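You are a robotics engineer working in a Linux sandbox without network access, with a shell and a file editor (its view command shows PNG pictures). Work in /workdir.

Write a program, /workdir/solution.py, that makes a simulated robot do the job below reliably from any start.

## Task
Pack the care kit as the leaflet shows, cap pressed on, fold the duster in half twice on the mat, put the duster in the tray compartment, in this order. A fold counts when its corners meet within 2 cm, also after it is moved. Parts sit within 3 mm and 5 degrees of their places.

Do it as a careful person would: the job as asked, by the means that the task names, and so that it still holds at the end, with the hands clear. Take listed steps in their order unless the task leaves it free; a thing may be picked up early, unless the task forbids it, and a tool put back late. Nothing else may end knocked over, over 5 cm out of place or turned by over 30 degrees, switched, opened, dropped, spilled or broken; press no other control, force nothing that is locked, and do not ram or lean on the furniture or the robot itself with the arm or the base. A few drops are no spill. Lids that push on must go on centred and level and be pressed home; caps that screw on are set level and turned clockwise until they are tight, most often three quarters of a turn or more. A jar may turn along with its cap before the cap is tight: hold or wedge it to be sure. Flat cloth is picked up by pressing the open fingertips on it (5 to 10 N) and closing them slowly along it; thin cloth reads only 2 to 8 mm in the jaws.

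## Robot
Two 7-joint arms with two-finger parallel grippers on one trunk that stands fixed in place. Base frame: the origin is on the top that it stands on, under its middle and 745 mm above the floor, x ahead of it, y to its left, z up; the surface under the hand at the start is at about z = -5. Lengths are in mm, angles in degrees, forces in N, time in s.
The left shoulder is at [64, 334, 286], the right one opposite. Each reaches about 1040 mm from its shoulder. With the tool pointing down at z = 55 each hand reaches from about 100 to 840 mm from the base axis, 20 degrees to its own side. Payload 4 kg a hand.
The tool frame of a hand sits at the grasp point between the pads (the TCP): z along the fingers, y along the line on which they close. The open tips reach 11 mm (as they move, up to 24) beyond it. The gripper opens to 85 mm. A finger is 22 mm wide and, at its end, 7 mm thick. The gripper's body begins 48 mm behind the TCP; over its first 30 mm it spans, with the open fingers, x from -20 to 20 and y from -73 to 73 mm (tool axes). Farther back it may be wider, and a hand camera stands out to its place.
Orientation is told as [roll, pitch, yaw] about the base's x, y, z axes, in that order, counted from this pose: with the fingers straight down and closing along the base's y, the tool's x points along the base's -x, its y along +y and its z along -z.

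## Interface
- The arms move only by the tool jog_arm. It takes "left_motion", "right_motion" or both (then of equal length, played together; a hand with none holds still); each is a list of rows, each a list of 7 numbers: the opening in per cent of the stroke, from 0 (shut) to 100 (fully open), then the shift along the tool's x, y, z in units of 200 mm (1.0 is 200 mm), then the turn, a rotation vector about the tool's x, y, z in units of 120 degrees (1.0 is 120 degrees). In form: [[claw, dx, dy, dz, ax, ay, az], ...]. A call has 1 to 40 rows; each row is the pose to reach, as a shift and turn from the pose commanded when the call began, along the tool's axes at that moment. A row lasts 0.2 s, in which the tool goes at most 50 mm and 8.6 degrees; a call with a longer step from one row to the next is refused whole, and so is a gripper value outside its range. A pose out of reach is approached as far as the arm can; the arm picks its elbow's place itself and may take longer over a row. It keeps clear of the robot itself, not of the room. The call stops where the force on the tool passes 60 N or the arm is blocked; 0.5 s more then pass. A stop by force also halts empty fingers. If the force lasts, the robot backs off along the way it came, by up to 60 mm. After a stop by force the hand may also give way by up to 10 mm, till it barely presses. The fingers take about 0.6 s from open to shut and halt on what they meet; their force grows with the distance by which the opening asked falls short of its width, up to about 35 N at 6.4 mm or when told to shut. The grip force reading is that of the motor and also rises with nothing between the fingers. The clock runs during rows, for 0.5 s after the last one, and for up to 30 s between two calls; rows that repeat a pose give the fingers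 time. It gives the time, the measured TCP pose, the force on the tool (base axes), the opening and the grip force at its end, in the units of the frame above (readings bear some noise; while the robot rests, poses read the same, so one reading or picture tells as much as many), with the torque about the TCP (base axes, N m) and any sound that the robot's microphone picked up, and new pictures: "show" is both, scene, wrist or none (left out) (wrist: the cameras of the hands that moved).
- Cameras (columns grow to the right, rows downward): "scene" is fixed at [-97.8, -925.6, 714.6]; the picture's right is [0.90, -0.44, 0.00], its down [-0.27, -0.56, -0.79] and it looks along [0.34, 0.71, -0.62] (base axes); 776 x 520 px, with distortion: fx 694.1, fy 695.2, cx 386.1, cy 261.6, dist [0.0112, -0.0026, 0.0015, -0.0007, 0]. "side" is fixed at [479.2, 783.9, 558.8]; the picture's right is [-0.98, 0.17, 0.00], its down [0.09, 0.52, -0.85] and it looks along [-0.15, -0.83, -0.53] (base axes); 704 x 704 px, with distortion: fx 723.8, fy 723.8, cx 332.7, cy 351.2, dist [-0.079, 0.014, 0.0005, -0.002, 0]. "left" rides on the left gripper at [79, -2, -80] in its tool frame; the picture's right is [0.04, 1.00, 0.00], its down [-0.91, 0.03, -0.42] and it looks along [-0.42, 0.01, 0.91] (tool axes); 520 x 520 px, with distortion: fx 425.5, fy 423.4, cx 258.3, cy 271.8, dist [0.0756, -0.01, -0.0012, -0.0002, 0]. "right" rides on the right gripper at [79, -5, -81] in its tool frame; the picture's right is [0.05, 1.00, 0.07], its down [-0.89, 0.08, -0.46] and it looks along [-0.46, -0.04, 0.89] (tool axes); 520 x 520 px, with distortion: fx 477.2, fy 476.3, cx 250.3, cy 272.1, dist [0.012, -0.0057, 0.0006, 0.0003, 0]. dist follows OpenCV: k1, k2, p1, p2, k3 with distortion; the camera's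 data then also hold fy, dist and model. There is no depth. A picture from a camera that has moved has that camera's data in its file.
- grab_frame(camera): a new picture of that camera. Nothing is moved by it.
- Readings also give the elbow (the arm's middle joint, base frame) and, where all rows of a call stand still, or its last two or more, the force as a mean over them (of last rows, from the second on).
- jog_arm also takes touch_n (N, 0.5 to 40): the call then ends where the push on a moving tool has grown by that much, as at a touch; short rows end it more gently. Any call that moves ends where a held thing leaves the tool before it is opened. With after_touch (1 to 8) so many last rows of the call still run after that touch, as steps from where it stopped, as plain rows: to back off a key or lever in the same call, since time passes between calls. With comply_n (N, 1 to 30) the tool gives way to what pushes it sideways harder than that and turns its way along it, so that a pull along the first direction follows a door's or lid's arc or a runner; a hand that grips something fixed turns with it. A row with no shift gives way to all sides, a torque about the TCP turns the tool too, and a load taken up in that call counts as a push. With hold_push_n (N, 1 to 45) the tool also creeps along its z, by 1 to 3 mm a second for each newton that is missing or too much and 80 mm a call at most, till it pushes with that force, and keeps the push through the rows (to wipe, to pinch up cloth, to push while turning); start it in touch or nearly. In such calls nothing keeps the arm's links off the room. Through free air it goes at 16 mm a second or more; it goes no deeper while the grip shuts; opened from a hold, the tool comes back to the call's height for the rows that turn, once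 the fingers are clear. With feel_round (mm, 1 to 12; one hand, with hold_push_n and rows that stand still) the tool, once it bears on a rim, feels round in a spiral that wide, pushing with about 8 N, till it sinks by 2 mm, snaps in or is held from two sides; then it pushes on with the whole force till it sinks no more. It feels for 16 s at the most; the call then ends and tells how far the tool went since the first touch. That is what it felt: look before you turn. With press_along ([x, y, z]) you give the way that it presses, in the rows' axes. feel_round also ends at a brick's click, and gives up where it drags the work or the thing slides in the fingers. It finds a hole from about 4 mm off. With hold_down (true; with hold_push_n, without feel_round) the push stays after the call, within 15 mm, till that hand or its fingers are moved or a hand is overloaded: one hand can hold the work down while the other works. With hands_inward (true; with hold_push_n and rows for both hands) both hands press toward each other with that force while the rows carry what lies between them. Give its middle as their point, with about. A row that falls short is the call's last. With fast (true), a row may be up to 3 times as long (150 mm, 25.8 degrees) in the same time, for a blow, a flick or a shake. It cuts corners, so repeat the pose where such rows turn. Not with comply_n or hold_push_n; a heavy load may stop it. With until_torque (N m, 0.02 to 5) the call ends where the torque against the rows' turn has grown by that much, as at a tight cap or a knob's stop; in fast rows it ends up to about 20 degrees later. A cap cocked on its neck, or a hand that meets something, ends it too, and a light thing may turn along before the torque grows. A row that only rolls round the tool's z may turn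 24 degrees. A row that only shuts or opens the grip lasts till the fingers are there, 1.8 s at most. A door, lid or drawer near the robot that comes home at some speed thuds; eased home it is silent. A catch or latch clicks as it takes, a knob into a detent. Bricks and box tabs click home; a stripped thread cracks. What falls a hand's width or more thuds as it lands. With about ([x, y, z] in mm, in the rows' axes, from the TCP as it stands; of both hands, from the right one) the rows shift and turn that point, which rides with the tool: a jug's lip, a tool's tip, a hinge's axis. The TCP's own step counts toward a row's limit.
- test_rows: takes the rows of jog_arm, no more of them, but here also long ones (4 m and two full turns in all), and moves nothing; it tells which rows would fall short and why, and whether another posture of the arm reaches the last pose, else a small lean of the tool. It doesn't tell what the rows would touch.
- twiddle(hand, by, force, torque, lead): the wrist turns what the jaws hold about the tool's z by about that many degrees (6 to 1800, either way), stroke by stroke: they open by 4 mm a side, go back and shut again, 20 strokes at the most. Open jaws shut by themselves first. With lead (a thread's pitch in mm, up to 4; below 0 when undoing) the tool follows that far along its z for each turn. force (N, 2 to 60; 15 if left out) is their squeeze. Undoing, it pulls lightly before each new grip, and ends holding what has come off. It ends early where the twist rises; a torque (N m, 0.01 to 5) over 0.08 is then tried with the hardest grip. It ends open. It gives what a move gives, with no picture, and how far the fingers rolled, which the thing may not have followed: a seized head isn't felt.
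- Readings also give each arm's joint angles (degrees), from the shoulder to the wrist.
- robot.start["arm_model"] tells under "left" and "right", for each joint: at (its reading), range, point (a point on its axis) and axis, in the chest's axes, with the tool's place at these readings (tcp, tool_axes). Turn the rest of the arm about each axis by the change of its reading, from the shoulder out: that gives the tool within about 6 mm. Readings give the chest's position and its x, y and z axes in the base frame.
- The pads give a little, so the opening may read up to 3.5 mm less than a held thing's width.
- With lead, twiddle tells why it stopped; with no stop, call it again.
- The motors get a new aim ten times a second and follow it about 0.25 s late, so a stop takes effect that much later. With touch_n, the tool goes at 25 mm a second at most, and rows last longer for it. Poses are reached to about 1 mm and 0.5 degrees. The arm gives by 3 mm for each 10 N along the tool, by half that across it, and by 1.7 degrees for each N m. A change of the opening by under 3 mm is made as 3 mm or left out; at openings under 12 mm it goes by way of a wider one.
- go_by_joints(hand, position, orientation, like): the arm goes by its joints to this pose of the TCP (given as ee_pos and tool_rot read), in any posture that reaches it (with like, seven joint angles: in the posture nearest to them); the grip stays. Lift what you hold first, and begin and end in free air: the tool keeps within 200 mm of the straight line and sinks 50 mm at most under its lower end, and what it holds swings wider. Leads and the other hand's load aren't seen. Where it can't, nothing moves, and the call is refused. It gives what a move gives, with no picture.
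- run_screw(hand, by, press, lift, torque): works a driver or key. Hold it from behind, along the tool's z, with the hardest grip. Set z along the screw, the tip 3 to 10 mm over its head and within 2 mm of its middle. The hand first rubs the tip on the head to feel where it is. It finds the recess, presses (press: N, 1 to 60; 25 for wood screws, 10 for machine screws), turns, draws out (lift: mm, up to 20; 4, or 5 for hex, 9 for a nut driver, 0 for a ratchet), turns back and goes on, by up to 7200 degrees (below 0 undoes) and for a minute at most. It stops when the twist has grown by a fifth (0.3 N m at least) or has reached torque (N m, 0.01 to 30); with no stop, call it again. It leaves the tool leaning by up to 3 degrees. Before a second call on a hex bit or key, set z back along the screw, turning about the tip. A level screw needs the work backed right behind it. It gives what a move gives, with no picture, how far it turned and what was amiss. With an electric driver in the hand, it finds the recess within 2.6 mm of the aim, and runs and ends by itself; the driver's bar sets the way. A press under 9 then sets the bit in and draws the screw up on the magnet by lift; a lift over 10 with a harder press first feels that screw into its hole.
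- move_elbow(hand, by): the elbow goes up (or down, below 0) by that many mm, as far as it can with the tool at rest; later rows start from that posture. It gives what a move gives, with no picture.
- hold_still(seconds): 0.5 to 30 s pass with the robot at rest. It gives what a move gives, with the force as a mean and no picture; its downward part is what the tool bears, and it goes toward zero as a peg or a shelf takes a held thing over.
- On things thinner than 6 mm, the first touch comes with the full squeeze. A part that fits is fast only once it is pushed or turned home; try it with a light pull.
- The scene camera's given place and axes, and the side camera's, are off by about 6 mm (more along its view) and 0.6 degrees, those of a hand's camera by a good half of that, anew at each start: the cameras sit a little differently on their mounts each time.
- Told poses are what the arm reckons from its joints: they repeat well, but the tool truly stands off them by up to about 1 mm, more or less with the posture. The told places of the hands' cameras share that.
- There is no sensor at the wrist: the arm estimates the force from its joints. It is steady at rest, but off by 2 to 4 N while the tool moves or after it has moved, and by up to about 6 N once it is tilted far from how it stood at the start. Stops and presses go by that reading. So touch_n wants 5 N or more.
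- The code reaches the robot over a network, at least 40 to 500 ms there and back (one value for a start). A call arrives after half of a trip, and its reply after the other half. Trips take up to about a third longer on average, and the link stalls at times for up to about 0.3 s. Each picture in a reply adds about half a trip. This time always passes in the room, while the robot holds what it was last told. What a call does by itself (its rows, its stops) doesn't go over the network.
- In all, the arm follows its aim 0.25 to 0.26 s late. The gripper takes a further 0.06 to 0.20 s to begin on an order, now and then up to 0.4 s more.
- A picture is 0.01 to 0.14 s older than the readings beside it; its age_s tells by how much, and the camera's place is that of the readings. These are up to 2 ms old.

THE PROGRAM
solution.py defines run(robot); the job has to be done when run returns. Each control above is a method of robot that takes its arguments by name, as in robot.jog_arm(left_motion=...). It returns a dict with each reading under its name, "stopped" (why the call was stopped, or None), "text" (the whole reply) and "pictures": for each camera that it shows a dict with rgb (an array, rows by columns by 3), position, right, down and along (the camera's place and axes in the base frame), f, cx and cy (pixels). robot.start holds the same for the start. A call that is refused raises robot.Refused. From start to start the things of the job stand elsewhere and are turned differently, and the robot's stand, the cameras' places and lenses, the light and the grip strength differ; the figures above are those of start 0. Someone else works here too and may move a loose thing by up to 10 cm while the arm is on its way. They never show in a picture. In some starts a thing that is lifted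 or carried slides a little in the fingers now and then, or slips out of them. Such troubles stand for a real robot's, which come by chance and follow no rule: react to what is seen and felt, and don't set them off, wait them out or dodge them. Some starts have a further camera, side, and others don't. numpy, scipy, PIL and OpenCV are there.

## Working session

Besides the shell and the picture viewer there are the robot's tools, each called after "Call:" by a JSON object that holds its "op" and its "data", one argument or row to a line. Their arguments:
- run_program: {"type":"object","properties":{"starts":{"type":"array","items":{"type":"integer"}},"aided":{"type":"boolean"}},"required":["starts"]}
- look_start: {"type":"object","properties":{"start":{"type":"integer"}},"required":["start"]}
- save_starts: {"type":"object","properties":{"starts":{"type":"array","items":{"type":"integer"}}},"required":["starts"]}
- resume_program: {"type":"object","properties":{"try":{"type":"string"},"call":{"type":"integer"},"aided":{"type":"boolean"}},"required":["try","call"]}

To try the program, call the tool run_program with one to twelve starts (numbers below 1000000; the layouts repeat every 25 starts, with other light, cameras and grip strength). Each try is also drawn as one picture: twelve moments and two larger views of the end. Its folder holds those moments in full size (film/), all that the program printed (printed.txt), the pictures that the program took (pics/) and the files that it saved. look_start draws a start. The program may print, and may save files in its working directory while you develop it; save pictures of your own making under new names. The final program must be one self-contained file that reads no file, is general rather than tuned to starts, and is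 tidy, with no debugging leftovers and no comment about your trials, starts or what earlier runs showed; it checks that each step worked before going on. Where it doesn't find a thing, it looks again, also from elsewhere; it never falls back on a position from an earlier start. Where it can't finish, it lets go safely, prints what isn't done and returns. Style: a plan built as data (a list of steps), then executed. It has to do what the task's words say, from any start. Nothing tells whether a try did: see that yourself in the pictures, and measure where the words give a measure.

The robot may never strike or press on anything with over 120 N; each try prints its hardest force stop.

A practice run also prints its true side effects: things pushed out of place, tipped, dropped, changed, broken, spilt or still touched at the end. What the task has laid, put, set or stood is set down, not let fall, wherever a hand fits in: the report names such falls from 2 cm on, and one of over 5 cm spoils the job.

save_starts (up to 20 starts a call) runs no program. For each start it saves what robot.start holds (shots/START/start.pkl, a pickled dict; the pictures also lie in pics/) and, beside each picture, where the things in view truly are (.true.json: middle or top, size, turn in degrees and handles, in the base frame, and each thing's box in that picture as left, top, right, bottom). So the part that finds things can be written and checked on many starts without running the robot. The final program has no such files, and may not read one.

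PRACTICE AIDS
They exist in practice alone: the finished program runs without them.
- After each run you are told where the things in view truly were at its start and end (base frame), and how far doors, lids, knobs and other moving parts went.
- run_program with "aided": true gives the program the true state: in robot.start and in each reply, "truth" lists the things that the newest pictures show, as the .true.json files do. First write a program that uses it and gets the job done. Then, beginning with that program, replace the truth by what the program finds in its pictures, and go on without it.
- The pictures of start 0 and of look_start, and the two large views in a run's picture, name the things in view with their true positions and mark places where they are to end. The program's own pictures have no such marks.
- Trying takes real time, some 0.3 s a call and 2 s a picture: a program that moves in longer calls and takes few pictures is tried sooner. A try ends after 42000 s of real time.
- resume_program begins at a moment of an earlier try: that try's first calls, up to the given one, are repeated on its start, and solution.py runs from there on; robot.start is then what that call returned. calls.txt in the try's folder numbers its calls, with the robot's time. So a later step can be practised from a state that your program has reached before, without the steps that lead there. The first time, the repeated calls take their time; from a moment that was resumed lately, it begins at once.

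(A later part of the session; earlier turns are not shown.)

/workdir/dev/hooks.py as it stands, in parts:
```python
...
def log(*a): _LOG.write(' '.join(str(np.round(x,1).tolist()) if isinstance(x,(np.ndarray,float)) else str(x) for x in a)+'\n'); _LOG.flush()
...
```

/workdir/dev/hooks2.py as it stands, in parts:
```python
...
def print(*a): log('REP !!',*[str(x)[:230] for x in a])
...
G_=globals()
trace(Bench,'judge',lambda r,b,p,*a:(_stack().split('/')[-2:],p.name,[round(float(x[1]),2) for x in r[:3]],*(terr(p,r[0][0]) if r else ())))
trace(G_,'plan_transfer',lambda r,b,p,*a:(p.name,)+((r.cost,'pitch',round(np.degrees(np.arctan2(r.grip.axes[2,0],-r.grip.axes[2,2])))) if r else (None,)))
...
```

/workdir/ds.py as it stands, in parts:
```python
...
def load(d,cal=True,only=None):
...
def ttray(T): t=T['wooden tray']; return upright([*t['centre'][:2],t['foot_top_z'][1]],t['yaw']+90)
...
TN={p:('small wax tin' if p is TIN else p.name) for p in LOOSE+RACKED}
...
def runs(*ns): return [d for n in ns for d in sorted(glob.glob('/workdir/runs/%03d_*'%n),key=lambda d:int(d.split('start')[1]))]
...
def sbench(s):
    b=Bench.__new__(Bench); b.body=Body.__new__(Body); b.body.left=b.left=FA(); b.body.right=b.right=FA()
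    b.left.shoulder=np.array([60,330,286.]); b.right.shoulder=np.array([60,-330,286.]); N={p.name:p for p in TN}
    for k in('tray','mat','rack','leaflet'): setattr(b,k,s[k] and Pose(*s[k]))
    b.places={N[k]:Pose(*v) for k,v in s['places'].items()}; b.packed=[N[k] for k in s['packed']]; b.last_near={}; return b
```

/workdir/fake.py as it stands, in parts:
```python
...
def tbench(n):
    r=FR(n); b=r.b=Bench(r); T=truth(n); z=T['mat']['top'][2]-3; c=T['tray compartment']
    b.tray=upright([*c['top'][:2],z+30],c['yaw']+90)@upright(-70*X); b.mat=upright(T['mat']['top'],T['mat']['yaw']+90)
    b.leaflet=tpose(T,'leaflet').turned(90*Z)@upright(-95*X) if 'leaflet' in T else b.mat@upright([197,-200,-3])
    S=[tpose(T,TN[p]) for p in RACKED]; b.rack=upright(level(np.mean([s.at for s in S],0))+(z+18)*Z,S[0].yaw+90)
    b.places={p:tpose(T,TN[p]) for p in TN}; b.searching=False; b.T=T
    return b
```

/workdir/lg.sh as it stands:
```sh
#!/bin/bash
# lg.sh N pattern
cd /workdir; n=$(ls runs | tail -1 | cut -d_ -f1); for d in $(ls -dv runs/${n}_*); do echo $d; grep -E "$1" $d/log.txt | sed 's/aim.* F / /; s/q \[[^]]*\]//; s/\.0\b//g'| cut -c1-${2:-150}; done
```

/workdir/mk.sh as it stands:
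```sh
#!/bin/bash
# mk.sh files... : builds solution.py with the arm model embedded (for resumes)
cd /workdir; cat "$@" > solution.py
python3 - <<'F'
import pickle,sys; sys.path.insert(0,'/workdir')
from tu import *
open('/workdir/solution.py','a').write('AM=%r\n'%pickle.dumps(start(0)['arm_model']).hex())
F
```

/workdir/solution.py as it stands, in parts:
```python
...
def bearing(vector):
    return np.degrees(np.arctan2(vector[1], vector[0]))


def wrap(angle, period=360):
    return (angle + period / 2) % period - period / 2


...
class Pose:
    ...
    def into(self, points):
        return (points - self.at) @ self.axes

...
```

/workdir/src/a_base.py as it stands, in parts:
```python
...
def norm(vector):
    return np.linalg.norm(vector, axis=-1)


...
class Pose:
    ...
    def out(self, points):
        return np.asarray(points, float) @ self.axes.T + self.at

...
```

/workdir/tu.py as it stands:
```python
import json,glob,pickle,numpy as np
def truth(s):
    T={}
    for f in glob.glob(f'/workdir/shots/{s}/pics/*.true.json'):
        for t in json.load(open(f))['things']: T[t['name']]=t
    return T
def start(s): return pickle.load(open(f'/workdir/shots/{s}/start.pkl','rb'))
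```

Call:
{"op": "run_program", "data": {
  "starts": [3,4,9,11,13,18,19,24],
  "aided": true
}}

```text
start 3: the program ran to its end; ended at 192 s after 93 calls; force stops 0; side effects: none; picture: runs/036_start3/film.png
truly, at the start (base frame, mm): small wax tin middle [231.0, -447.0, 11.0], turned 121.0 degrees; cork block middle [536.0, -396.0, 14.0], turned 16.0 degrees; oil bottle middle [305.0, -275.0, 39.0], turned -171.0 degrees; wax brush middle [423.0, -360.0, 46.0], turned -83.0 degrees; beech wax stick middle [274.0, -377.0, 31.0], turned -83.0 degrees; walnut wax stick middle [373.0, -366.0, 31.0], turned -83.0 degrees; white wax stick middle [323.0, -371.0, 31.0], turned -83.0 degrees; bottle cap middle [156.0, -240.0, 6.0], turned 165.0 degrees; duster middle [333.0, 204.0, 1.0], its own corners [[160.0, 289.0, 1.0], [243.0, 32.0, 1.0], [507.0, 117.0, 1.0], [424.0, 375.0, 1.0]], 99% lying open; mat top [334.0, 184.0, 0.0], turned -83.0 degrees; tray compartment top [448.0, -114.0, 3.0], turned -80.0 degrees; leaflet middle [649.0, 14.0, 130.0], turned -83.0 degrees; wooden tray middle [379.0, -126.0, 12.0], turned -80.0 degrees
truly, at the end (base frame, mm): small wax tin middle [231.0, -447.0, 11.0], turned 121.0 degrees; cork block middle [536.0, -396.0, 14.0], turned 16.0 degrees; oil bottle middle [305.0, -275.0, 39.0], turned -171.0 degrees; wax brush middle [423.0, -360.0, 46.0], turned -83.0 degrees; beech wax stick middle [274.0, -377.0, 31.0], turned -83.0 degrees; walnut wax stick middle [373.0, -366.0, 31.0], turned -83.0 degrees; white wax stick middle [323.0, -371.0, 31.0], turned -83.0 degrees; bottle cap middle [156.0, -240.0, 6.0], turned 165.0 degrees; duster middle [333.0, 204.0, 1.0], its own corners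 [[160.0, 289.0, 1.0], [243.0, 32.0, 1.0], [507.0, 117.0, 1.0], [424.0, 375.0, 1.0]], 99% lying open; mat top [334.0, 184.0, 0.0], turned -83.0 degrees; tray compartment top [448.0, -114.0, 3.0], turned -80.0 degrees; wooden tray middle [379.0, -126.0, 12.0], turned -80.0 degrees

start 4: the program ran to its end; ended at 183 s after 91 calls; force stops 0; side effects: none; picture: runs/036_start4/film.png
truly, at the start (base frame, mm): small wax tin middle [421.0, -529.0, 5.0], turned 125.0 degrees; cork block middle [170.0, -346.0, 8.0], turned 2.0 degrees; oil bottle middle [520.0, -362.0, 33.0], turned 131.0 degrees; wax brush middle [351.0, -398.0, 40.0], turned -86.0 degrees; beech wax stick middle [401.0, -395.0, 25.0], turned -86.0 degrees; walnut wax stick middle [301.0, -402.0, 25.0], turned -86.0 degrees; white wax stick middle [251.0, -405.0, 25.0], turned -86.0 degrees; bottle cap middle [361.0, -294.0, -1.0], turned -158.0 degrees; duster middle [326.0, 177.0, -5.0], its own corners [[166.0, 286.0, -6.0], [212.0, 20.0, -6.0], [486.0, 67.0, -6.0], [439.0, 334.0, -6.0]], 99% lying open; mat top [338.0, 152.0, -6.0], turned -86.0 degrees; tray compartment top [425.0, -162.0, -3.0], turned -86.0 degrees; wooden tray middle [355.0, -167.0, 6.0], turned -86.0 degrees; leaflet middle [636.0, -44.0, 123.0], turned -88.0 degrees
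truly, at the end (base frame, mm): small wax tin middle [421.0, -529.0, 5.0], turned 125.0 degrees; cork block middle [170.0, -346.0, 8.0], turned 2.0 degrees; oil bottle middle [520.0, -362.0, 33.0], turned 131.0 degrees; wax brush middle [351.0, -398.0, 40.0], turned -86.0 degrees; beech wax stick middle [401.0, -395.0, 25.0], turned -86.0 degrees; walnut wax stick middle [301.0, -402.0, 25.0], turned -86.0 degrees; white wax stick middle [251.0, -405.0, 25.0], turned -86.0 degrees; bottle cap middle [361.0, -294.0, -1.0], turned -158.0 degrees; duster middle [326.0, 177.0, -5.0], its own corners [[166.0, 286.0, -6.0], [212.0, 20.0, -6.0], [486.0, 67.0, -6.0], [439.0, 334.0, -6.0]], 99% lying open; mat top [338.0, 152.0, -6.0], turned -86.0 degrees; tray compartment top [425.0, -162.0, -3.0], turned -86.0 degrees; wooden tray middle [355.0, -167.0, 6.0], turned -86.0 degrees

start 9: the program ran to its end; ended at 289 s after 130 calls; force stops 0; side effects: none; picture: runs/036_start9/film.png
truly, at the start (base frame, mm): small wax tin middle [484.0, -245.0, 5.0], turned 139.0 degrees; cork block middle [506.0, -357.0, 8.0], turned 81.0 degrees; oil bottle middle [183.0, -347.0, 33.0], turned -44.0 degrees; wax brush middle [437.0, -322.0, 40.0], turned -83.0 degrees; beech wax stick middle [337.0, -334.0, 25.0], turned -83.0 degrees; walnut wax stick middle [288.0, -340.0, 25.0], turned -83.0 degrees; white wax stick middle [387.0, -328.0, 25.0], turned -83.0 degrees; bottle cap middle [122.0, -196.0, 0.0], turned -53.0 degrees; duster middle [348.0, 238.0, -5.0], its own corners [[173.0, 320.0, -5.0], [261.0, 65.0, -5.0], [524.0, 155.0, -5.0], [435.0, 411.0, -5.0]], 99% lying open; mat top [347.0, 221.0, -6.0], turned -83.0 degrees; tray compartment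 top [458.0, -97.0, -3.0], turned -78.0 degrees; leaflet middle [663.0, 52.0, 124.0], turned -83.0 degrees; wooden tray middle [389.0, -112.0, 6.0], turned -78.0 degrees
truly, at the end (base frame, mm): small wax tin middle [484.0, -245.0, 5.0], turned 139.0 degrees; cork block middle [506.0, -357.0, 8.0], turned 81.0 degrees; oil bottle middle [183.0, -347.0, 33.0], turned -44.0 degrees; wax brush middle [437.0, -322.0, 40.0], turned -83.0 degrees; beech wax stick middle [337.0, -334.0, 25.0], turned -83.0 degrees; walnut wax stick middle [288.0, -340.0, 25.0], turned -83.0 degrees; white wax stick middle [387.0, -328.0, 25.0], turned -83.0 degrees; bottle cap middle [122.0, -196.0, 0.0], turned -53.0 degrees; duster middle [348.0, 238.0, -5.0], its own corners [[173.0, 320.0, -5.0], [261.0, 65.0, -5.0], [524.0, 155.0, -5.0], [435.0, 411.0, -5.0]], 99% lying open; mat top [347.0, 221.0, -6.0], turned -83.0 degrees; tray compartment top [458.0, -97.0, -3.0], turned -78.0 degrees; wooden tray middle [389.0, -112.0, 6.0], turned -78.0 degrees; leaflet middle [663.0, 52.0, 124.0], turned -83.0 degrees

start 11: the program ran to its end; ended at 165 s after 93 calls; force stops 0; side effects: none; picture: runs/036_start11/film.png
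truly, at the start (base frame, mm): small wax tin middle [157.0, -412.0, 13.0], turned -25.0 degrees; cork block middle [260.0, -516.0, 16.0], turned -180.0 degrees; oil bottle middle [401.0, -535.0, 41.0], turned -59.0 degrees; wax brush middle [425.0, -431.0, 48.0], turned -86.0 degrees; beech wax stick middle [375.0, -435.0, 33.0], turned -86.0 degrees; walnut wax stick middle [276.0, -442.0, 33.0], turned -86.0 degrees; white wax stick middle [325.0, -439.0, 33.0], turned -86.0 degrees; bottle cap middle [596.0, -407.0, 7.0], turned 150.0 degrees; duster middle [351.0, 134.0, 3.0], its own corners [[195.0, 248.0, 2.0], [233.0, -20.0, 2.0], [508.0, 19.0, 2.0], [470.0, 287.0, 2.0]], 99% lying open; mat top [358.0, 116.0, 2.0], turned -86.0 degrees; tray compartment top [445.0, -186.0, 5.0], turned -86.0 degrees; wooden tray middle [375.0, -191.0, 14.0], turned -86.0 degrees; leaflet middle [666.0, -66.0, 131.0], turned -86.0 degrees
truly, at the end (base frame, mm): small wax tin middle [157.0, -412.0, 13.0], turned -25.0 degrees; cork block middle [260.0, -516.0, 16.0], turned -180.0 degrees; oil bottle middle [401.0, -535.0, 41.0], turned -59.0 degrees; wax brush middle [425.0, -431.0, 48.0], turned -86.0 degrees; beech wax stick middle [375.0, -435.0, 33.0], turned -86.0 degrees; walnut wax stick middle [276.0, -442.0, 33.0], turned -86.0 degrees; white wax stick middle [325.0, -439.0, 33.0], turned -86.0 degrees; bottle cap middle [596.0, -407.0, 7.0], turned 150.0 degrees; duster middle [351.0, 134.0, 3.0], its own corners [[195.0, 248.0, 2.0], [233.0, -20.0, 2.0], [508.0, 19.0, 2.0], [470.0, 287.0, 2.0]], 99% lying open; mat top [358.0, 116.0, 2.0], turned -86.0 degrees; tray compartment top [445.0, -186.0, 5.0], turned -86.0 degrees; wooden tray middle [375.0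, -191.0, 14.0], turned -86.0 degrees

start 13: the program ran to its end; ended at 175 s after 96 calls; force stops 0; side effects: none; picture: runs/036_start13/film.png
truly, at the start (base frame, mm): small wax tin middle [505.0, -286.0, 9.0], turned 139.0 degrees; cork block middle [318.0, -450.0, 12.0], turned -162.0 degrees; oil bottle middle [430.0, -429.0, 37.0], turned 116.0 degrees; wax brush middle [215.0, -343.0, 44.0], turned -91.0 degrees; beech wax stick middle [365.0, -344.0, 29.0], turned -91.0 degrees; walnut wax stick middle [265.0, -343.0, 29.0], turned -91.0 degrees; white wax stick middle [315.0, -344.0, 29.0], turned -91.0 degrees; bottle cap middle [592.0, -298.0, 4.0], turned 109.0 degrees; duster middle [338.0, 182.0, -1.0], its own corners [[178.0, 289.0, -1.0], [226.0, 23.0, -1.0], [499.0, 72.0, -1.0], [451.0, 339.0, -1.0]], 99% lying open; mat top [346.0, 206.0, -2.0], turned -91.0 degrees; tray compartment top [408.0, -125.0, 1.0], turned -90.0 degrees; leaflet middle [637.0, -2.0, 128.0], turned -91.0 degrees; wooden tray middle [338.0, -125.0, 10.0], turned -90.0 degrees
truly, at the end (base frame, mm): small wax tin middle [505.0, -286.0, 9.0], turned 139.0 degrees; cork block middle [318.0, -450.0, 12.0], turned -162.0 degrees; oil bottle middle [430.0, -429.0, 37.0], turned 116.0 degrees; wax brush middle [215.0, -343.0, 44.0], turned -91.0 degrees; beech wax stick middle [365.0, -344.0, 29.0], turned -91.0 degrees; walnut wax stick middle [265.0, -343.0, 29.0], turned -91.0 degrees; white wax stick middle [315.0, -344.0, 29.0], turned -91.0 degrees; bottle cap middle [592.0, -298.0, 4.0], turned 109.0 degrees; duster middle [338.0, 182.0, -1.0], its own corners [[178.0, 289.0, -1.0], [226.0, 23.0, -1.0], [499.0, 72.0, -1.0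], [451.0, 339.0, -1.0]], 99% lying open; mat top [346.0, 206.0, -2.0], turned -91.0 degrees; tray compartment top [408.0, -125.0, 1.0], turned -90.0 degrees; wooden tray middle [338.0, -125.0, 10.0], turned -90.0 degrees; leaflet middle [637.0, -2.0, 128.0], turned -91.0 degrees

start 18: the program ran to its end; ended at 183 s after 96 calls; force stops 0; side effects: none; picture: runs/036_start18/film.png
truly, at the start (base frame, mm): small wax tin middle [519.0, -257.0, 7.0], turned -101.0 degrees; cork block middle [213.0, -293.0, 10.0], turned 66.0 degrees; oil bottle middle [359.0, -273.0, 35.0], turned 131.0 degrees; wax brush middle [185.0, -344.0, 42.0], turned -88.0 degrees; beech wax stick middle [335.0, -340.0, 27.0], turned -88.0 degrees; walnut wax stick middle [235.0, -343.0, 27.0], turned -88.0 degrees; white wax stick middle [285.0, -341.0, 27.0], turned -88.0 degrees; bottle cap middle [392.0, -395.0, 2.0], turned 71.0 degrees; duster middle [309.0, 195.0, -3.0], its own corners [[151.0, 307.0, -3.0], [192.0, 40.0, -3.0], [466.0, 82.0, -3.0], [425.0, 350.0, -3.0]], 99% lying open; mat top [294.0, 209.0, -4.0], turned -88.0 degrees; tray compartment top [376.0, -118.0, -1.0], turned -95.0 degrees; leaflet middle [594.0, 13.0, 126.0], turned -88.0 degrees; wooden tray middle [306.0, -113.0, 8.0], turned -95.0 degrees
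truly, at the end (base frame, mm): small wax tin middle [519.0, -257.0, 7.0], turned -101.0 degrees; cork block middle [213.0, -293.0, 10.0], turned 66.0 degrees; oil bottle middle [359.0, -273.0, 35.0], turned 131.0 degrees; wax brush middle [185.0, -344.0, 42.0], turned -88.0 degrees; beech wax stick middle [335.0, -340.0, 27.0], turned -88.0 degrees; walnut wax stick middle [235.0, -343.0, 27.0], turned -88.0 degrees; white wax stick middle [285.0, -341.0, 27.0], turned -88.0 degrees; bottle cap middle [392.0, -395.0, 2.0], turned 71.0 degrees; duster middle [309.0, 195.0, -3.0], its own corners [[151.0, 307.0, -3.0], [192.0, 40.0, -3.0], [466.0, 82.0, -3.0], [425.0, 350.0, -3.0]], 99% lying open; tray compartment top [376.0, -118.0, -1.0], turned -95.0 degrees; leaflet middle [594.0, 13.0, 126.0], turned -88.0 degrees; wooden tray middle [306.0, -113.0, 8.0], turned -95.0 degrees

start 19: the program ran to its end; ended at 168 s after 93 calls; force stops 0; side effects: none; picture: runs/036_start19/film.png
truly, at the start (base frame, mm): small wax tin middle [415.0, -424.0, 5.0], turned 115.0 degrees; cork block middle [595.0, -327.0, 8.0], turned -140.0 degrees; oil bottle middle [173.0, -186.0, 33.0], turned -149.0 degrees; wax brush middle [275.0, -368.0, 40.0], turned -87.0 degrees; beech wax stick middle [425.0, -359.0, 25.0], turned -87.0 degrees; walnut wax stick middle [325.0, -365.0, 25.0], turned -87.0 degrees; white wax stick middle [375.0, -362.0, 25.0], turned -87.0 degrees; bottle cap middle [131.0, -292.0, 0.0], turned 50.0 degrees; duster middle [356.0, 205.0, -4.0], its own corners [[196.0, 313.0, -5.0], [244.0, 47.0, -5.0], [517.0, 96.0, -5.0], [469.0, 363.0, -5.0]], 99% lying open; mat top [366.0, 188.0, -6.0], turned -87.0 degrees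; tray compartment top [460.0, -106.0, -3.0], turned -86.0 degrees; leaflet middle [669.0, -18.0, 124.0], turned -87.0 degrees; wooden tray middle [390.0, -112.0, 6.0], turned -86.0 degrees
truly, at the end (base frame, mm): small wax tin middle [415.0, -424.0, 5.0], turned 115.0 degrees; cork block middle [595.0, -327.0, 8.0], turned -140.0 degrees; oil bottle middle [173.0, -186.0, 33.0], turned -149.0 degrees; wax brush middle [275.0, -368.0, 40.0], turned -87.0 degrees; beech wax stick middle [425.0, -359.0, 25.0], turned -87.0 degrees; walnut wax stick middle [325.0, -365.0, 25.0], turned -87.0 degrees; white wax stick middle [375.0, -362.0, 25.0], turned -87.0 degrees; bottle cap middle [131.0, -292.0, 0.0], turned 50.0 degrees; duster middle [356.0, 205.0, -4.0], its own corners [[196.0, 313.0, -5.0], [244.0, 47.0, -5.0], [517.0, 96.0, -5.0], [469.0, 363.0, -5.0]], 99% lying open; mat top [366.0, 188.0, -6.0], turned -87.0 degrees; tray compartment top [460.0, -106.0, -3.0], turned -86.0 degrees; wooden tray middle [390.0, -112.0, 6.0], turned -86.0 degrees

start 24: the program ran to its end; ended at 184 s after 93 calls; force stops 0; side effects: none; picture: runs/036_start24/film.png
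truly, at the start (base frame, mm): small wax tin middle [454.0, -326.0, 6.0], turned -38.0 degrees; cork block middle [390.0, -493.0, 9.0], turned -175.0 degrees; oil bottle middle [381.0, -287.0, 34.0], turned 4.0 degrees; wax brush middle [269.0, -361.0, 41.0], turned -93.0 degrees; beech wax stick middle [319.0, -363.0, 26.0], turned -93.0 degrees; walnut wax stick middle [219.0, -358.0, 26.0], turned -93.0 degrees; white wax stick middle [369.0, -366.0, 26.0], turned -93.0 degrees; bottle cap middle [3.0, -241.0, 0.0], turned 21.0 degrees; duster middle [369.0, 156.0, -4.0], its own corners [[217.0, 274.0, -5.0], [245.0, 6.0, -5.0], [522.0, 35.0, -5.0], [493.0, 305.0, -5.0]], 99% lying open; mat top [371.0, 185.0, -5.0], turned -93.0 degrees; tray compartment top [433.0, -139.0, -2.0], turned -91.0 degrees; leaflet middle [655.0, -35.0, 124.0], turned -93.0 degrees; wooden tray middle [363.0, -137.0, 7.0], turned -91.0 degrees
truly, at the end (base frame, mm): small wax tin middle [454.0, -326.0, 6.0], turned -38.0 degrees; cork block middle [390.0, -493.0, 9.0], turned -175.0 degrees; oil bottle middle [381.0, -287.0, 34.0], turned 4.0 degrees; wax brush middle [269.0, -361.0, 41.0], turned -93.0 degrees; beech wax stick middle [319.0, -363.0, 26.0], turned -93.0 degrees; walnut wax stick middle [219.0, -358.0, 26.0], turned -93.0 degrees; white wax stick middle [369.0, -366.0, 26.0], turned -93.0 degrees; bottle cap middle [3.0, -241.0, 0.0], turned 21.0 degrees; duster middle [369.0, 156.0, -4.0], its own corners [[217.0, 274.0, -5.0], [245.0, 6.0, -5.0], [522.0, 35.0, -5.0], [493.0, 305.0, -5.0]], 99% lying open; mat top [371.0, 185.0, -5.0], turned -93.0 degrees; tray compartment top [433.0, -139.0, -2.0], turned -91.0 degrees; wooden tray middle [363.0, -137.0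, 7.0], turned -91.0 degrees; leaflet middle [655.0, -35.0, 124.0], turned -93.0 degrees
```

```bash
cd /workdir && ./lg.sh 'REP (!!|CRASH|END)|Error|File' 160; for d in runs/036_*; do grep -E '^#[0-9]+ t' $d/log.txt | tail -1 | cut -c1-14; grep 'TR proud' $d/log.txt | awk '{printf "%s/%s ",$(NF-2),$(NF-1)}'; echo; done
```

```text
runs/036_start3
REP CRASH ~~^^^^^^^^
  File "solution.py", line 1372, in carry_out
  File "solution.py", line 1336, in pack
  File "solution.py", line 1304, in advance
  File "solution.py", line 1138, in approach
  File "solution.py", line 1432, in w
TypeError: <lambda>() got an unexpected keyword argument 'reaches'
REP END
runs/036_start4
REP CRASH ~~^^^^^^^^
  File "solution.py", line 1372, in carry_out
  File "solution.py", line 1336, in pack
  File "solution.py", line 1304, in advance
  File "solution.py", line 1138, in approach
  File "solution.py", line 1432, in w
TypeError: <lambda>() got an unexpected keyword argument 'reaches'
REP END
runs/036_start9
REP CRASH ~~^^^^^^^^
  File "solution.py", line 1372, in carry_out
  File "solution.py", line 1336, in pack
  File "solution.py", line 1304, in advance
  File "solution.py", line 1138, in approach
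  File "solution.py", line 1432, in w
TypeError: <lambda>() got an unexpected keyword argument 'reaches'
REP END
runs/036_start11
REP CRASH ~~^^^^^^^^
  File "solution.py", line 1372, in carry_out
  File "solution.py", line 1336, in pack
  File "solution.py", line 1304, in advance
  File "solution.py", line 1138, in approach
  File "solution.py", line 1432, in w
TypeError: <lambda>() got an unexpected keyword argument 'reaches'
REP END
runs/036_start13
REP CRASH ~~^^^^^^^^
  File "solution.py", line 1372, in carry_out
  File "solution.py", line 1336, in pack
  File "solution.py", line 1304, in advance
  File "solution.py", line 1138, in approach
  File "solution.py", line 1432, in w
TypeError: <lambda>() got an unexpected keyword argument 'reaches'
REP END
runs/036_start18
REP CRASH ~~^^^^^^^^
  File "solution.py", line 1372, in carry_out
  File "solution.py", line 1336, in pack
  File "solution.py", line 1304, in advance
  File "solution.py", line 1138, in approach
  File "solution.py", line 1432, in w
TypeError: <lambda>() got an unexpected keyword argument 'reaches'
REP END
runs/036_start19
REP CRASH ~~^^^^^^^^
  File "solution.py", line 1372, in carry_out
  File "solution.py", line 1336, in pack
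  File "solution.py", line 1304, in advance
  File "solution.py", line 1138, in approach
  File "solution.py", line 1432, in w
TypeError: <lambda>() got an unexpected keyword argument 'reaches'
REP END
runs/036_start24
REP CRASH ~~^^^^^^^^
  File "solution.py", line 1372, in carry_out
  File "solution.py", line 1336, in pack
  File "solution.py", line 1304, in advance
  File "solution.py", line 1138, in approach
  File "solution.py", line 1432, in w
TypeError: <lambda>() got an unexpected keyword argument 'reaches'
REP END
#92 t164.8 jog

#95 t175.2 jog

#95 t182.8 jog

#92 t168.0 jog

#92 t183.7 jog

#92 t191.7 jog

#90 t182.9 jog

#129 t288.5 jo
```

```bash
cd /workdir && sed -i "s/lambda r,b,p,\*a:(_stack/lambda r,b,p,*a,**k:(_stack/" dev/hooks2.py && cat > /tmp/t3.py <<'F'
exec(open('/workdir/ds.py').read())
for d in runs(36):
    s=pickle.load(open(d+'/states.pkl','rb'))['pack wax tin']; b=sbench(s); T={}
    for e in pickle.load(open(d+'/data.pkl','rb'))[:-1]: T.update({t['name']:t for t in e['truth']})
    print(d[-7:],'tray',(b.tray.at-ttray(T).at).round(1),'max part err',[round(float(norm(b.places[p].out(p.middle)-T[TN[p]]['centre'])),1) for p in TN])
F
python3 /tmp/t3.py; grep 'TR judge' runs/036_start9/log.txt | tail -16 | cut -c1-170
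```

```text
TR judge ['find_parts', 'read_rack'] wax brush [0.21] [-98.5, -11.2, -1.4] tilt 0 0 (0.0s)
TR judge ['find_parts', 'read_rack'] wax brush [-0.23] [-48.8, -5.7, -1.3] tilt 0 0 (0.0s)
TR judge ['find_parts', 'read_rack'] wax brush [0.75] [-0.1, 0.9, -1.0] tilt 0 0 (0.0s)
TR judge ['find_parts', 'sightings'] wax tin [0.79, 0.06, 0.03] [-0.3, 1.4, -1.1] tilt 0 0 (0.4s)
TR judge ['find_parts', 'confirm'] wax tin [0.72, 0.72, 0.65] [-0.4, 1.1, -1.2] tilt 1 0 (0.3s)
TR judge ['confirm', 'sightings'] wax tin [0.72, 0.72, -0.23] [-0.5, 1.2, -1.2] tilt 0 0 (0.2s)
TR judge ['find_parts', 'sightings'] cork block [0.91, 0.25, 0.24] [0.5, 0.8, -1.3] tilt 0 0 (0.4s)
TR judge ['find_parts', 'confirm'] cork block [0.89, 0.89, 0.74] [-0.3, 1.1, -1.6] tilt 2 0 (0.4s)
TR judge ['confirm', 'sightings'] cork block [0.91, 0.91, 0.62] [0.4, 0.9, -1.4] tilt 0 0 (0.2s)
TR judge ['find_parts', 'sightings'] oil bottle [0.2, 0.15, -0.08] [3.7, -4.7, -1.3] tilt 0 0 (0.4s)
TR judge ['search', 'sightings'] oil bottle [0.73, 0.38, 0.36] [0.6, -0.1, -1.5] tilt 0 0 (1.7s)
TR judge ['search', 'confirm'] oil bottle [0.69, 0.48, 0.37] [0.5, -0.1, -1.5] tilt 0 0 (0.4s)
TR judge ['confirm', 'sightings'] oil bottle [0.7, 0.7, 0.16] [0.5, -0.0, -1.4] tilt 0 0 (0.7s)
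TR judge ['find_parts', 'sightings'] bottle cap [0.81, 0.25, -0.01] [-0.4, 0.0, -1.9] tilt 0 0 (0.3s)
TR judge ['find_parts', 'confirm'] bottle cap [0.83, 0.83, 0.82] [-0.1, -0.0, -1.8] tilt 3 0 (0.3s)
TR judge ['confirm', 'sightings'] bottle cap [0.79, 0.79] [-0.3, 0.1, -1.8] tilt 0 0 (0.0s)Traceback (most recent call last):
  File "/tmp/t3.py", line 3, in <module>
    s=pickle.load(open(d+'/states.pkl','rb'))['pack wax tin']; b=sbench(s); T={}
      ~~~~~~~~~~~~~~~~~~~~~~~~~~~~~~~~~~~~~~~^^^^^^^^^^^^^^^^
KeyError: 'pack wax tin'
```

```bash
cd /workdir && sed -i "s/pack wax tin/pack the wax tin/" /tmp/t3.py && python3 /tmp/t3.py; ./mk.sh src/[a-z]_*.py dev/hooks.py dev/hooks2.py; cat > rep.sh <<'F'
#!/bin/bash
cd /workdir; n=${1:-$(ls runs | tail -1 | cut -d_ -f1)}; for d in $(ls -dv runs/${n}_*); do echo $d $(grep -E '^#[0-9]+ t' $d/log.txt | tail -1 | cut -d' ' -f1,2) $(grep 'TR proud' $d/log.txt | awk '{printf "%s/%s ",$(NF-2),$(NF-1)}'); grep -E 'REP (!!|CRASH|>)|Error' $d/log.txt | cut -c5-${2:-170}; grep -E '^  File' $d/log.txt | tail -2; done; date
F
chmod +x rep.sh
```

```text
_start3 tray [-0.5  0.4  0.5] max part err [0.9, 1.0, 1.1, 0.9, 0.6, 0.9, 0.7, 1.1]
_start4 tray [-0.7 -0.5  0.3] max part err [1.3, 0.7, 0.8, 1.5, 0.8, 1.1, 1.4, 1.7]
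_start9 tray [-0.3  1.  -1.3] max part err [1.8, 1.7, 1.5, 1.8, 1.3, 1.4, 1.4, 1.4]
start11 tray [-0.2  1.1  0. ] max part err [0.2, 0.8, 0.9, 0.9, 1.0, 0.5, 0.7, 0.8]
start13 tray [-1.7 -0.8  0.2] max part err [2.0, 2.3, 1.9, 1.5, 2.0, 2.0, 1.8, 2.2]
start18 tray [-0.6 -0.1 -0.4] max part err [0.6, 1.2, 0.7, 1.2, 0.9, 0.8, 0.8, 1.1]
start19 tray [-0.2  0.1  0.3] max part err [0.6, 0.7, 0.9, 0.5, 0.8, 0.7, 0.7, 1.0]
start24 tray [ 0.3 -0.8 -0.5] max part err [0.4, 0.7, 0.5, 0.5, 0.4, 0.8, 0.7, 0.3]
```

Call:
{"op": "run_program", "data": {
  "starts": [24,18],
  "aided": true
}}

```text
start 24: the program ran to its end; ended at 835 s after 443 calls; force stops 0; side effects: none; picture: runs/037_start24/film.png
truly, at the start (base frame, mm): small wax tin middle [454.0, -326.0, 6.0], turned -38.0 degrees; cork block middle [390.0, -493.0, 9.0], turned -175.0 degrees; oil bottle middle [381.0, -287.0, 34.0], turned 4.0 degrees; wax brush middle [269.0, -361.0, 41.0], turned -93.0 degrees; beech wax stick middle [319.0, -363.0, 26.0], turned -93.0 degrees; walnut wax stick middle [219.0, -358.0, 26.0], turned -93.0 degrees; white wax stick middle [369.0, -366.0, 26.0], turned -93.0 degrees; bottle cap middle [3.0, -241.0, 0.0], turned 21.0 degrees; duster middle [369.0, 156.0, -4.0], its own corners [[217.0, 274.0, -5.0], [245.0, 6.0, -5.0], [522.0, 35.0, -5.0], [493.0, 305.0, -5.0]], 99% lying open; mat top [371.0, 185.0, -5.0], turned -93.0 degrees; tray compartment top [433.0, -139.0, -2.0], turned -91.0 degrees; leaflet middle [655.0, -35.0, 124.0], turned -93.0 degrees; wooden tray middle [363.0, -137.0, 7.0], turned -91.0 degrees
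truly, at the end (base frame, mm): small wax tin middle [298.0, -75.0, 22.0], turned 15.0 degrees; cork block middle [306.0, -139.0, 21.0], turned -91.0 degrees; oil bottle middle [302.0, -202.0, 40.0], turned 39.0 degrees; wax brush middle [234.0, -66.0, 43.0], turned -27.0 degrees; beech wax stick middle [233.0, -111.0, 28.0], turned -40.0 degrees; walnut wax stick middle [233.0, -157.0, 28.0], turned -30.0 degrees; white wax stick middle [231.0, -203.0, 28.0], turned -40.0 degrees; bottle cap middle [302.0, -202.0, 78.0], turned -71.0 degrees; duster middle [369.0, 156.0, -4.0], its own corners [[217.0, 274.0, -5.0], [245.0, 6.0, -5.0], [522.0, 35.0, -5.0], [493.0, 305.0, -5.0]], 99% lying open; mat top [371.0, 185.0, -5.0], turned -93.0 degrees; tray compartment top [433.0, -139.0, -2.0], turned -91.0 degrees; wooden tray middle [363.0, -137.0, 7.0], turned -91.0 degrees; leaflet middle [655.0, -35.0, 124.0], turned -93.0 degrees

start 18: the program ran to its end; ended at 660 s after 391 calls; force stops 0; side effects: none; picture: runs/037_start18/film.png
truly, at the start (base frame, mm): small wax tin middle [519.0, -257.0, 7.0], turned -101.0 degrees; cork block middle [213.0, -293.0, 10.0], turned 66.0 degrees; oil bottle middle [359.0, -273.0, 35.0], turned 131.0 degrees; wax brush middle [185.0, -344.0, 42.0], turned -88.0 degrees; beech wax stick middle [335.0, -340.0, 27.0], turned -88.0 degrees; walnut wax stick middle [235.0, -343.0, 27.0], turned -88.0 degrees; white wax stick middle [285.0, -341.0, 27.0], turned -88.0 degrees; bottle cap middle [392.0, -395.0, 2.0], turned 71.0 degrees; duster middle [309.0, 195.0, -3.0], its own corners [[151.0, 307.0, -3.0], [192.0, 40.0, -3.0], [466.0, 82.0, -3.0], [425.0, 350.0, -3.0]], 99% lying open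; mat top [294.0, 209.0, -4.0], turned -88.0 degrees; tray compartment top [376.0, -118.0, -1.0], turned -95.0 degrees; leaflet middle [594.0, 13.0, 126.0], turned -88.0 degrees; wooden tray middle [306.0, -113.0, 8.0], turned -95.0 degrees
truly, at the end (base frame, mm): small wax tin middle [246.0, -47.0, 23.0], turned 21.0 degrees; cork block middle [250.0, -110.0, 22.0], turned 85.0 degrees; oil bottle middle [241.0, -173.0, 41.0], turned 168.0 degrees; wax brush middle [184.0, -32.0, 44.0], turned -17.0 degrees; beech wax stick middle [179.0, -77.0, 29.0], turned -25.0 degrees; walnut wax stick middle [175.0, -123.0, 29.0], turned -15.0 degrees; white wax stick middle [171.0, -169.0, 29.0], turned -55.0 degrees; bottle cap middle [241.0, -173.0, 80.0], turned 122.0 degrees; duster middle [309.0, 195.0, -3.0], its own corners [[151.0, 307.0, -3.0], [192.0, 40.0, -3.0], [466.0, 82.0, -3.0], [425.0, 350.0, -3.0]], 99% lying open; tray compartment top [376.0, -119.0, -1.0], turned -95.0 degrees; wooden tray middle [307.0, -113.0, 8.0], turned -95.0 degrees
```

```bash
cd /workdir && ./rep.sh
```

```text
runs/037_start18 #390 t659.9 0.7/0.0 -0.2/0.0 0.3/0.0 0.5/0.0 0.4/0.0 0.2/0.0 0.4/0.0 0.9/0.0
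runs/037_start24 #442 t834.9 0.6/0.0 0.1/0.0 0.3/0.0 0.4/0.0 0.5/0.0 0.2/0.0 0.7/0.0 0.9/0.0
!! pack the wax tin: the right arm was stopped: stopped in row 4 (right hand): the held thing left the tool; the commanded pose is now the measured one
!! pack the oil bottle: the right arm was stopped: stopped in row 4 (right hand): the held thing left the tool; the commanded pose is now the measured one
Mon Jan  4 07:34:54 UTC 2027
```

```bash
cd /workdir && sed -n '/^def run/,$p' runs/023_start25/solution.py | cut -c1-330; grep -h REP runs/023_*/log.txt | cut -c1-130| head -40; echo; grep -h 'REP laid\|REP hang' runs/021_*/log.txt | cut -c1-130; cat > /tmp/t4.py <<'F'
exec(open('/workdir/fake.py').read())
for n in range(25):
    b=tbench(n); C=np.array(b.T['duster']['own_corners']); print(n,b.mat.at[:2].astype(int),round(wrap(b.mat.yaw)),'|',b.mat.into(C.mean(0))[:2].round().astype(int),round(wrap(bearing(C[3]-C[0])-b.mat.yaw)),end=' ;  ' if n%4<3 else '\n')
F
python3 /tmp/t4.py
```

```text
def run(robot):
    b=B(robot); S=sid(robot); A,Bh='right','left'; F=6; G=52; LA=LB=20; ins=6
    LL,LR,zl={0:(0,30,9),25:(-10,30,9),50:(15,35,11),75:(0,20,12)}[S]
    C,mc,um,vm=fold1o(b,over=36)
    u=unit(C[3]-C[2]); u[2]=0; v=np.cross(Z,u); m=C.mean(0); m[2]-=1; w=-v
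    V={'left':rpy([0,0,azi(u)+270]),'right':rpy([0,0,azi(u)+90])}
    RR=lambda h,t: lean(azi(v if h=='left' else w),t)@V[h]
    P=lambda h,s,t: m+w*(s+11*np.cos(np.radians(t))*(1 if h=='left' else -1)*(1 if t>=0 else -1))+Z*11*abs(np.sin(np.radians(t)))
    R={A:RR(A,LA),Bh:RR(Bh,LB)}; a={A:P(A,135,LA)+Z*3,Bh:P(Bh,ins,LB)}; o={A:w,Bh:v}
    b.go({h:[T(a[h]+Z*80+o[h]*30,R[h],G),T(a[h]+Z*20,R[h],G),T(a[h]+Z*4-R[h][:,2]*3,R[h],G)] for h in a},step=30)
    shut(b,list(a),F); print('REP gaps',[b.last[h+'_finger_gap'] for h in a])
    d=u; a={h:a[h]+o[h]*2 for h in a}
    b.go({h:[T(a[h]+Z*150,R[h])] for h in a},step=12); rep(b,'hang',u,Bh)
    c=(a[A]+a[Bh])/2; a={h:a[h]-c+mc+um*60+vm*50 for h in a}
    for h in a: a[h][2]=mc[2]
    def down(a,d,pts,LEAN):
        b.go({h:[T(a[h]+Z*z+d*x,lean(azi(d),LEAN*f)@R[h]) for x,z,f in pts[:1]] for h in a},step=15,hold=3)
        b.go({h:[T(a[h]+Z*z+d*x,lean(azi(d),LEAN*f)@R[h]) for x,z,f in pts[1:]] for h in a},step=12)
    for cyc in range(4):
        down(a,d,[(-165,135,0),(-125,108,.1),(-80,78,.4),(-45,45,.7),(-15,22,.9),(0,zl,1)],LL)
        b.go({h:[T(a[h]+Z*(zl+3),b.cmd[h][1],26)] for h in a},n=4)
        b.go({h:[T(a[h]+Z*60,b.cmd[h][1],75)] for h in a},step=15,hold=5); rep(b,'laid',u,Bh); snap(b,A)
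        R={h:RR(h,12) for h in a}; Q={h:lean(azi(d),LR)@R[h] for h in a}; f=lean(azi(d),LR)@d
        z0=7*np.sin(np.radians(LR))+11*np.sin(np.radians(12))+.3
        W=lambda h,x,z,g:T(a[h]+d*x+Z*(z0+z)-f*g/2,Q[h],g)
        b.go({h:[W(h,38,40,70),W(h,38,6,70)] for h in a},step=20)
        b.go({h:[W(h,36,0,70),W(h,6,0,70)] for h in a},step=6)
        b.go({h:[W(h,6,4*(1-g/70),g) for g in np.linspace(63,0,10)] for h in a},hold=3); print('REP gaps',[b.last[h+'_finger_gap'] for h in a])
        b.go({h:[T(a[h]+Z*70-d*20,R[h]),T(a[h]+Z*150-d*60,R[h])] for h in a},step=12); rep(b,'hang2',u,Bh)
REP fold1 [[138, 2, -2], [-140, 2, -2], [-142, 2, -3], [137, 1, -3]]
REP gaps [0.0, 4.8]
REP hang spread 17 [[7, 0, 2], [-9, -6, 3], [0, 3, -2], [2, 3, -2]] top 163.0 0.1
REP laid spread 12 [[-1, -7, -1], [-1, 5, 1], [0, 5, 0], [1, -2, -1]] top 34.0 0.2
REP gaps [0.0, 3.6]
REP hang2 spread 17 [[12, -4, 0], [-5, 0, 2], [-4, 3, -2], [-3, 2, -2]] top 160.0 0.1
REP laid spread 5 [[3, 1, -2], [-1, -1, 2], [-1, 2, 0], [0, -3, 0]] top 37.0 0.24
REP gaps [0.0, 6.0]
REP hang2 spread 15 [[8, 5, 4], [-5, -2, 4], [-3, -1, -4], [0, -2, -4]] top 160.0 0.1
REP laid spread 5 [[2, 0, -2], [-1, 0, 2], [0, 2, 0], [-1, -2, 0]] top 35.0 0.24
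REP gaps [0.0, 4.4]
REP hang2 spread 14 [[4, 0, -1], [-4, 1, 8], [0, 1, -3], [0, -2, -5]] top 160.0 0.1
REP laid spread 19 [[-1, -4, 0], [5, 8, 0], [-1, 5, 0], [-3, -9, 1]] top 42.0 0.21
REP gaps [0.0, 4.0]
REP hang2 spread 19 [[5, -2, -1], [-6, 5, 9], [-1, 2, -2], [2, -5, -5]] top 163.0 0.09
REP fold1 [[139, 1, -2], [-140, 3, -2], [-142, 2, -3], [136, 2, -3]]
REP gaps [1.7, 3.1]
REP hang spread 18 [[9, 0, 2], [-9, 2, 4], [-4, -1, -2], [4, -1, -4]] top 166.0 0.1
REP laid spread 12 [[6, 3, -1], [-4, -3, 1], [-2, -1, 1], [0, 0, -1]] top 18.0 0.26
REP gaps [2.9, 3.6]
REP hang2 spread 17 [[3, 4, 0], [-5, -9, 2], [-1, -1, -1], [2, 6, -2]] top 162.0 0.08
REP laid spread 17 [[7, 5, -1], [-6, -6, 2], [-1, -1, 1], [0, 2, -1]] top 23.0 0.26
REP gaps [1.9, 3.6]
REP hang2 spread 22 [[7, 7, 1], [-3, -13, 1], [-3, -2, -1], [0, 7, -2]] top 164.0 0.07
REP laid spread 12 [[4, 6, -1], [-2, -5, 2], [-1, -3, 1], [-1, 1, -1]] top 22.0 0.26
REP gaps [1.9, 3.6]
REP hang2 spread 16 [[3, 6, 0], [-2, -10, 2], [-2, -1, 0], [1, 4, -2]] top 167.0 0.07
REP laid spread 15 [[4, 4, -2], [-5, -7, 1], [0, -1, 1], [1, 3, -1]] top 22.0 0.26
REP gaps [1.9, 6.7]
REP hang2 spread 20 [[6, 5, 0], [-4, -12, 3], [-4, 0, -1], [2, 6, -2]] top 167.0 0.08
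REP fold1 [[138, 1, -2], [-141, 2, -2], [-142, 1, -3], [136, 0, -3]]
REP gaps [1.9, 1.9]
REP hang spread 147 [[2, 56, 31], [-4, 29, 5], [-52, -13, -18], [54, -73, -18]] top 163.0 0.15
REP laid spread 131 [[5, 46, -4], [-19, 22, -4], [-24, 13, 10], [38, -80, -4]] top 29.0 0.28
REP gaps [1.5, 1.9]
REP hang2 spread 146 [[0, 49, 22], [-4, 32, 9], [-12, 10, -15], [16, -91, -15]] top 161.0 0.12
REP laid spread 154 [[-3, 58, 0], [-24, 28, 0], [6, 7, 2], [21, -93, 0]] top 28.0 0.28
REP gaps [1.5, 1.9]
REP hang2 spread 155 [[8, 56, 19], [-8, 38, 10], [4, 0, -15], [-5, -94, -15]] top 161.0 0.14
REP laid spread 154 [[1, 53, -1], [-21, 30, -1], [-11, 15, 3], [31, -98, -1]] top 32.0 0.3

REP hang spread 27 [[2, 8, 16], [-6, -3, 0], [-1, -1, -6], [4, -4, -8]] top 165.0 0.09
REP laid spread 14 [[7, 2, -2], [2, 2, 2], [-2, 1, 0], [-6, -5, 0]] top 20.0 0.26
REP hang spread 17 [[7, 1, 0], [-10, 0, 4], [0, -2, -2], [3, 1, -2]] top 162.0 0.08
REP laid spread 7 [[4, 2, -1], [0, -1, 2], [-2, 0, 0], [-1, -1, -1]] top 24.0 0.25
REP hang spread 14 [[4, -1, 2], [-8, -4, 3], [1, 5, -2], [4, 1, -3]] top 166.0 0.09
REP laid spread 10 [[2, -3, -1], [1, 5, 1], [-2, 4, 0], [-2, -5, 0]] top 27.0 0.26
REP hang spread 21 [[8, -8, 2], [-8, 2, 5], [-6, 6, -4], [7, 0, -4]] top 165.0 0.1
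REP laid spread 13 [[6, -4, -2], [2, 1, 2], [-4, 4, 0], [-4, -1, 0]] top 28.0 0.26
REP hang spread 20 [[5, 9, 8], [-5, -6, 0], [-1, -2, -6], [2, -1, -2]] top 163.0 0.07
REP laid spread 15 [[7, 6, -2], [-2, -2, 2], [-5, -2, 0], [0, -2, 0]] top 31.0 0.26
REP hang spread 18 [[4, -7, -1], [-5, 6, 8], [-1, 1, -4], [3, 0, -3]] top 164.0 0.05
REP laid spread 13 [[-1, -6, -1], [4, 5, 1], [-2, 3, 1], [-1, -1, 0]] top 10.0 0.26
0 [373 133] 5 | [13 11] 6 ;  1 [386 184] -2 | [-13  14] 5 ;  2 [374 205] 0 | [12 20] 4 ;  3 [334 184] 7 | [ 2 19] 11
4 [338 152] 4 | [-10  26] 6 ;  5 [346 238] 6 | [-13  22] 10 ;  6 [375 -32] -2 | [-19 -11] 8 ;  7 [332 156] 6 | [ -6 -20] 1
8 [352 205] 4 | [ 6 21] 12 ;  9 [347 221] 7 | [ 3 16] 12 ;  10 [369 222] -2 | [-16  29] 8 ;  11 [358 116] 4 | [-5 18] 4
12 [248  -6] 47 | [-11 -35] 7 ;  13 [346 206] -1 | [ -7 -25] 11 ;  14 [321 -73] -4 | [ -4 -25] 4 ;  15 [337 143] 3 | [ -2 -17] 3
16 [368 -30] -1 | [ -6 -16] 10 ;  17 [361 202] 4 | [11 19] 7 ;  18 [294 209] 2 | [ 14 -15] 7 ;  19 [366 188] 3 | [-9 17] 7
20 [347 197] 6 | [12 33] 6 ;  21 [254 -17] 45 | [ 15 -29] 6 ;  22 [322 149] 6 | [12 33] 7 ;  23 [343 217] -4 | [10 25] 6
24 [371 185] -3 | [  0 -30] 9 ;  
```

```bash
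cd /workdir && python3 -c "import mujoco" 2>&1 | tail -1; ls runs/023_start25/pics | grep png | tr '\n' ' '; python3 - <<'F'
import cv2,glob,numpy as np
fs=sorted(glob.glob('runs/023_start25/pics/*_left.png'))+sorted(glob.glob('runs/023_start25/pics/*_right.png'))[1:]
ims=[]
for f in fs[1:7]+[f for f in fs if 'right' in f][1:3]:
    im=cv2.resize(cv2.imread(f),(400,400),interpolation=cv2.INTER_AREA); cv2.putText(im,f[-13:-4],(2,14),0,.5,(0,0,255),1); ims.append(im)
cv2.imwrite('v/m.png',np.vstack([np.hstack(ims[:4]),np.hstack(ims[4:8])]))
F
```

```text
000_left.png 000_right.png 000_scene.png 000_side.png 007_left.png 007_right.png 017_right.png 023_left.png 030_left.png 031_right.png 038_left.png 045_left.png 046_right.png 053_left.png 060_left.png 061_right.png 068_left.png 075_left.png 076_right.png 082_left.png 
```

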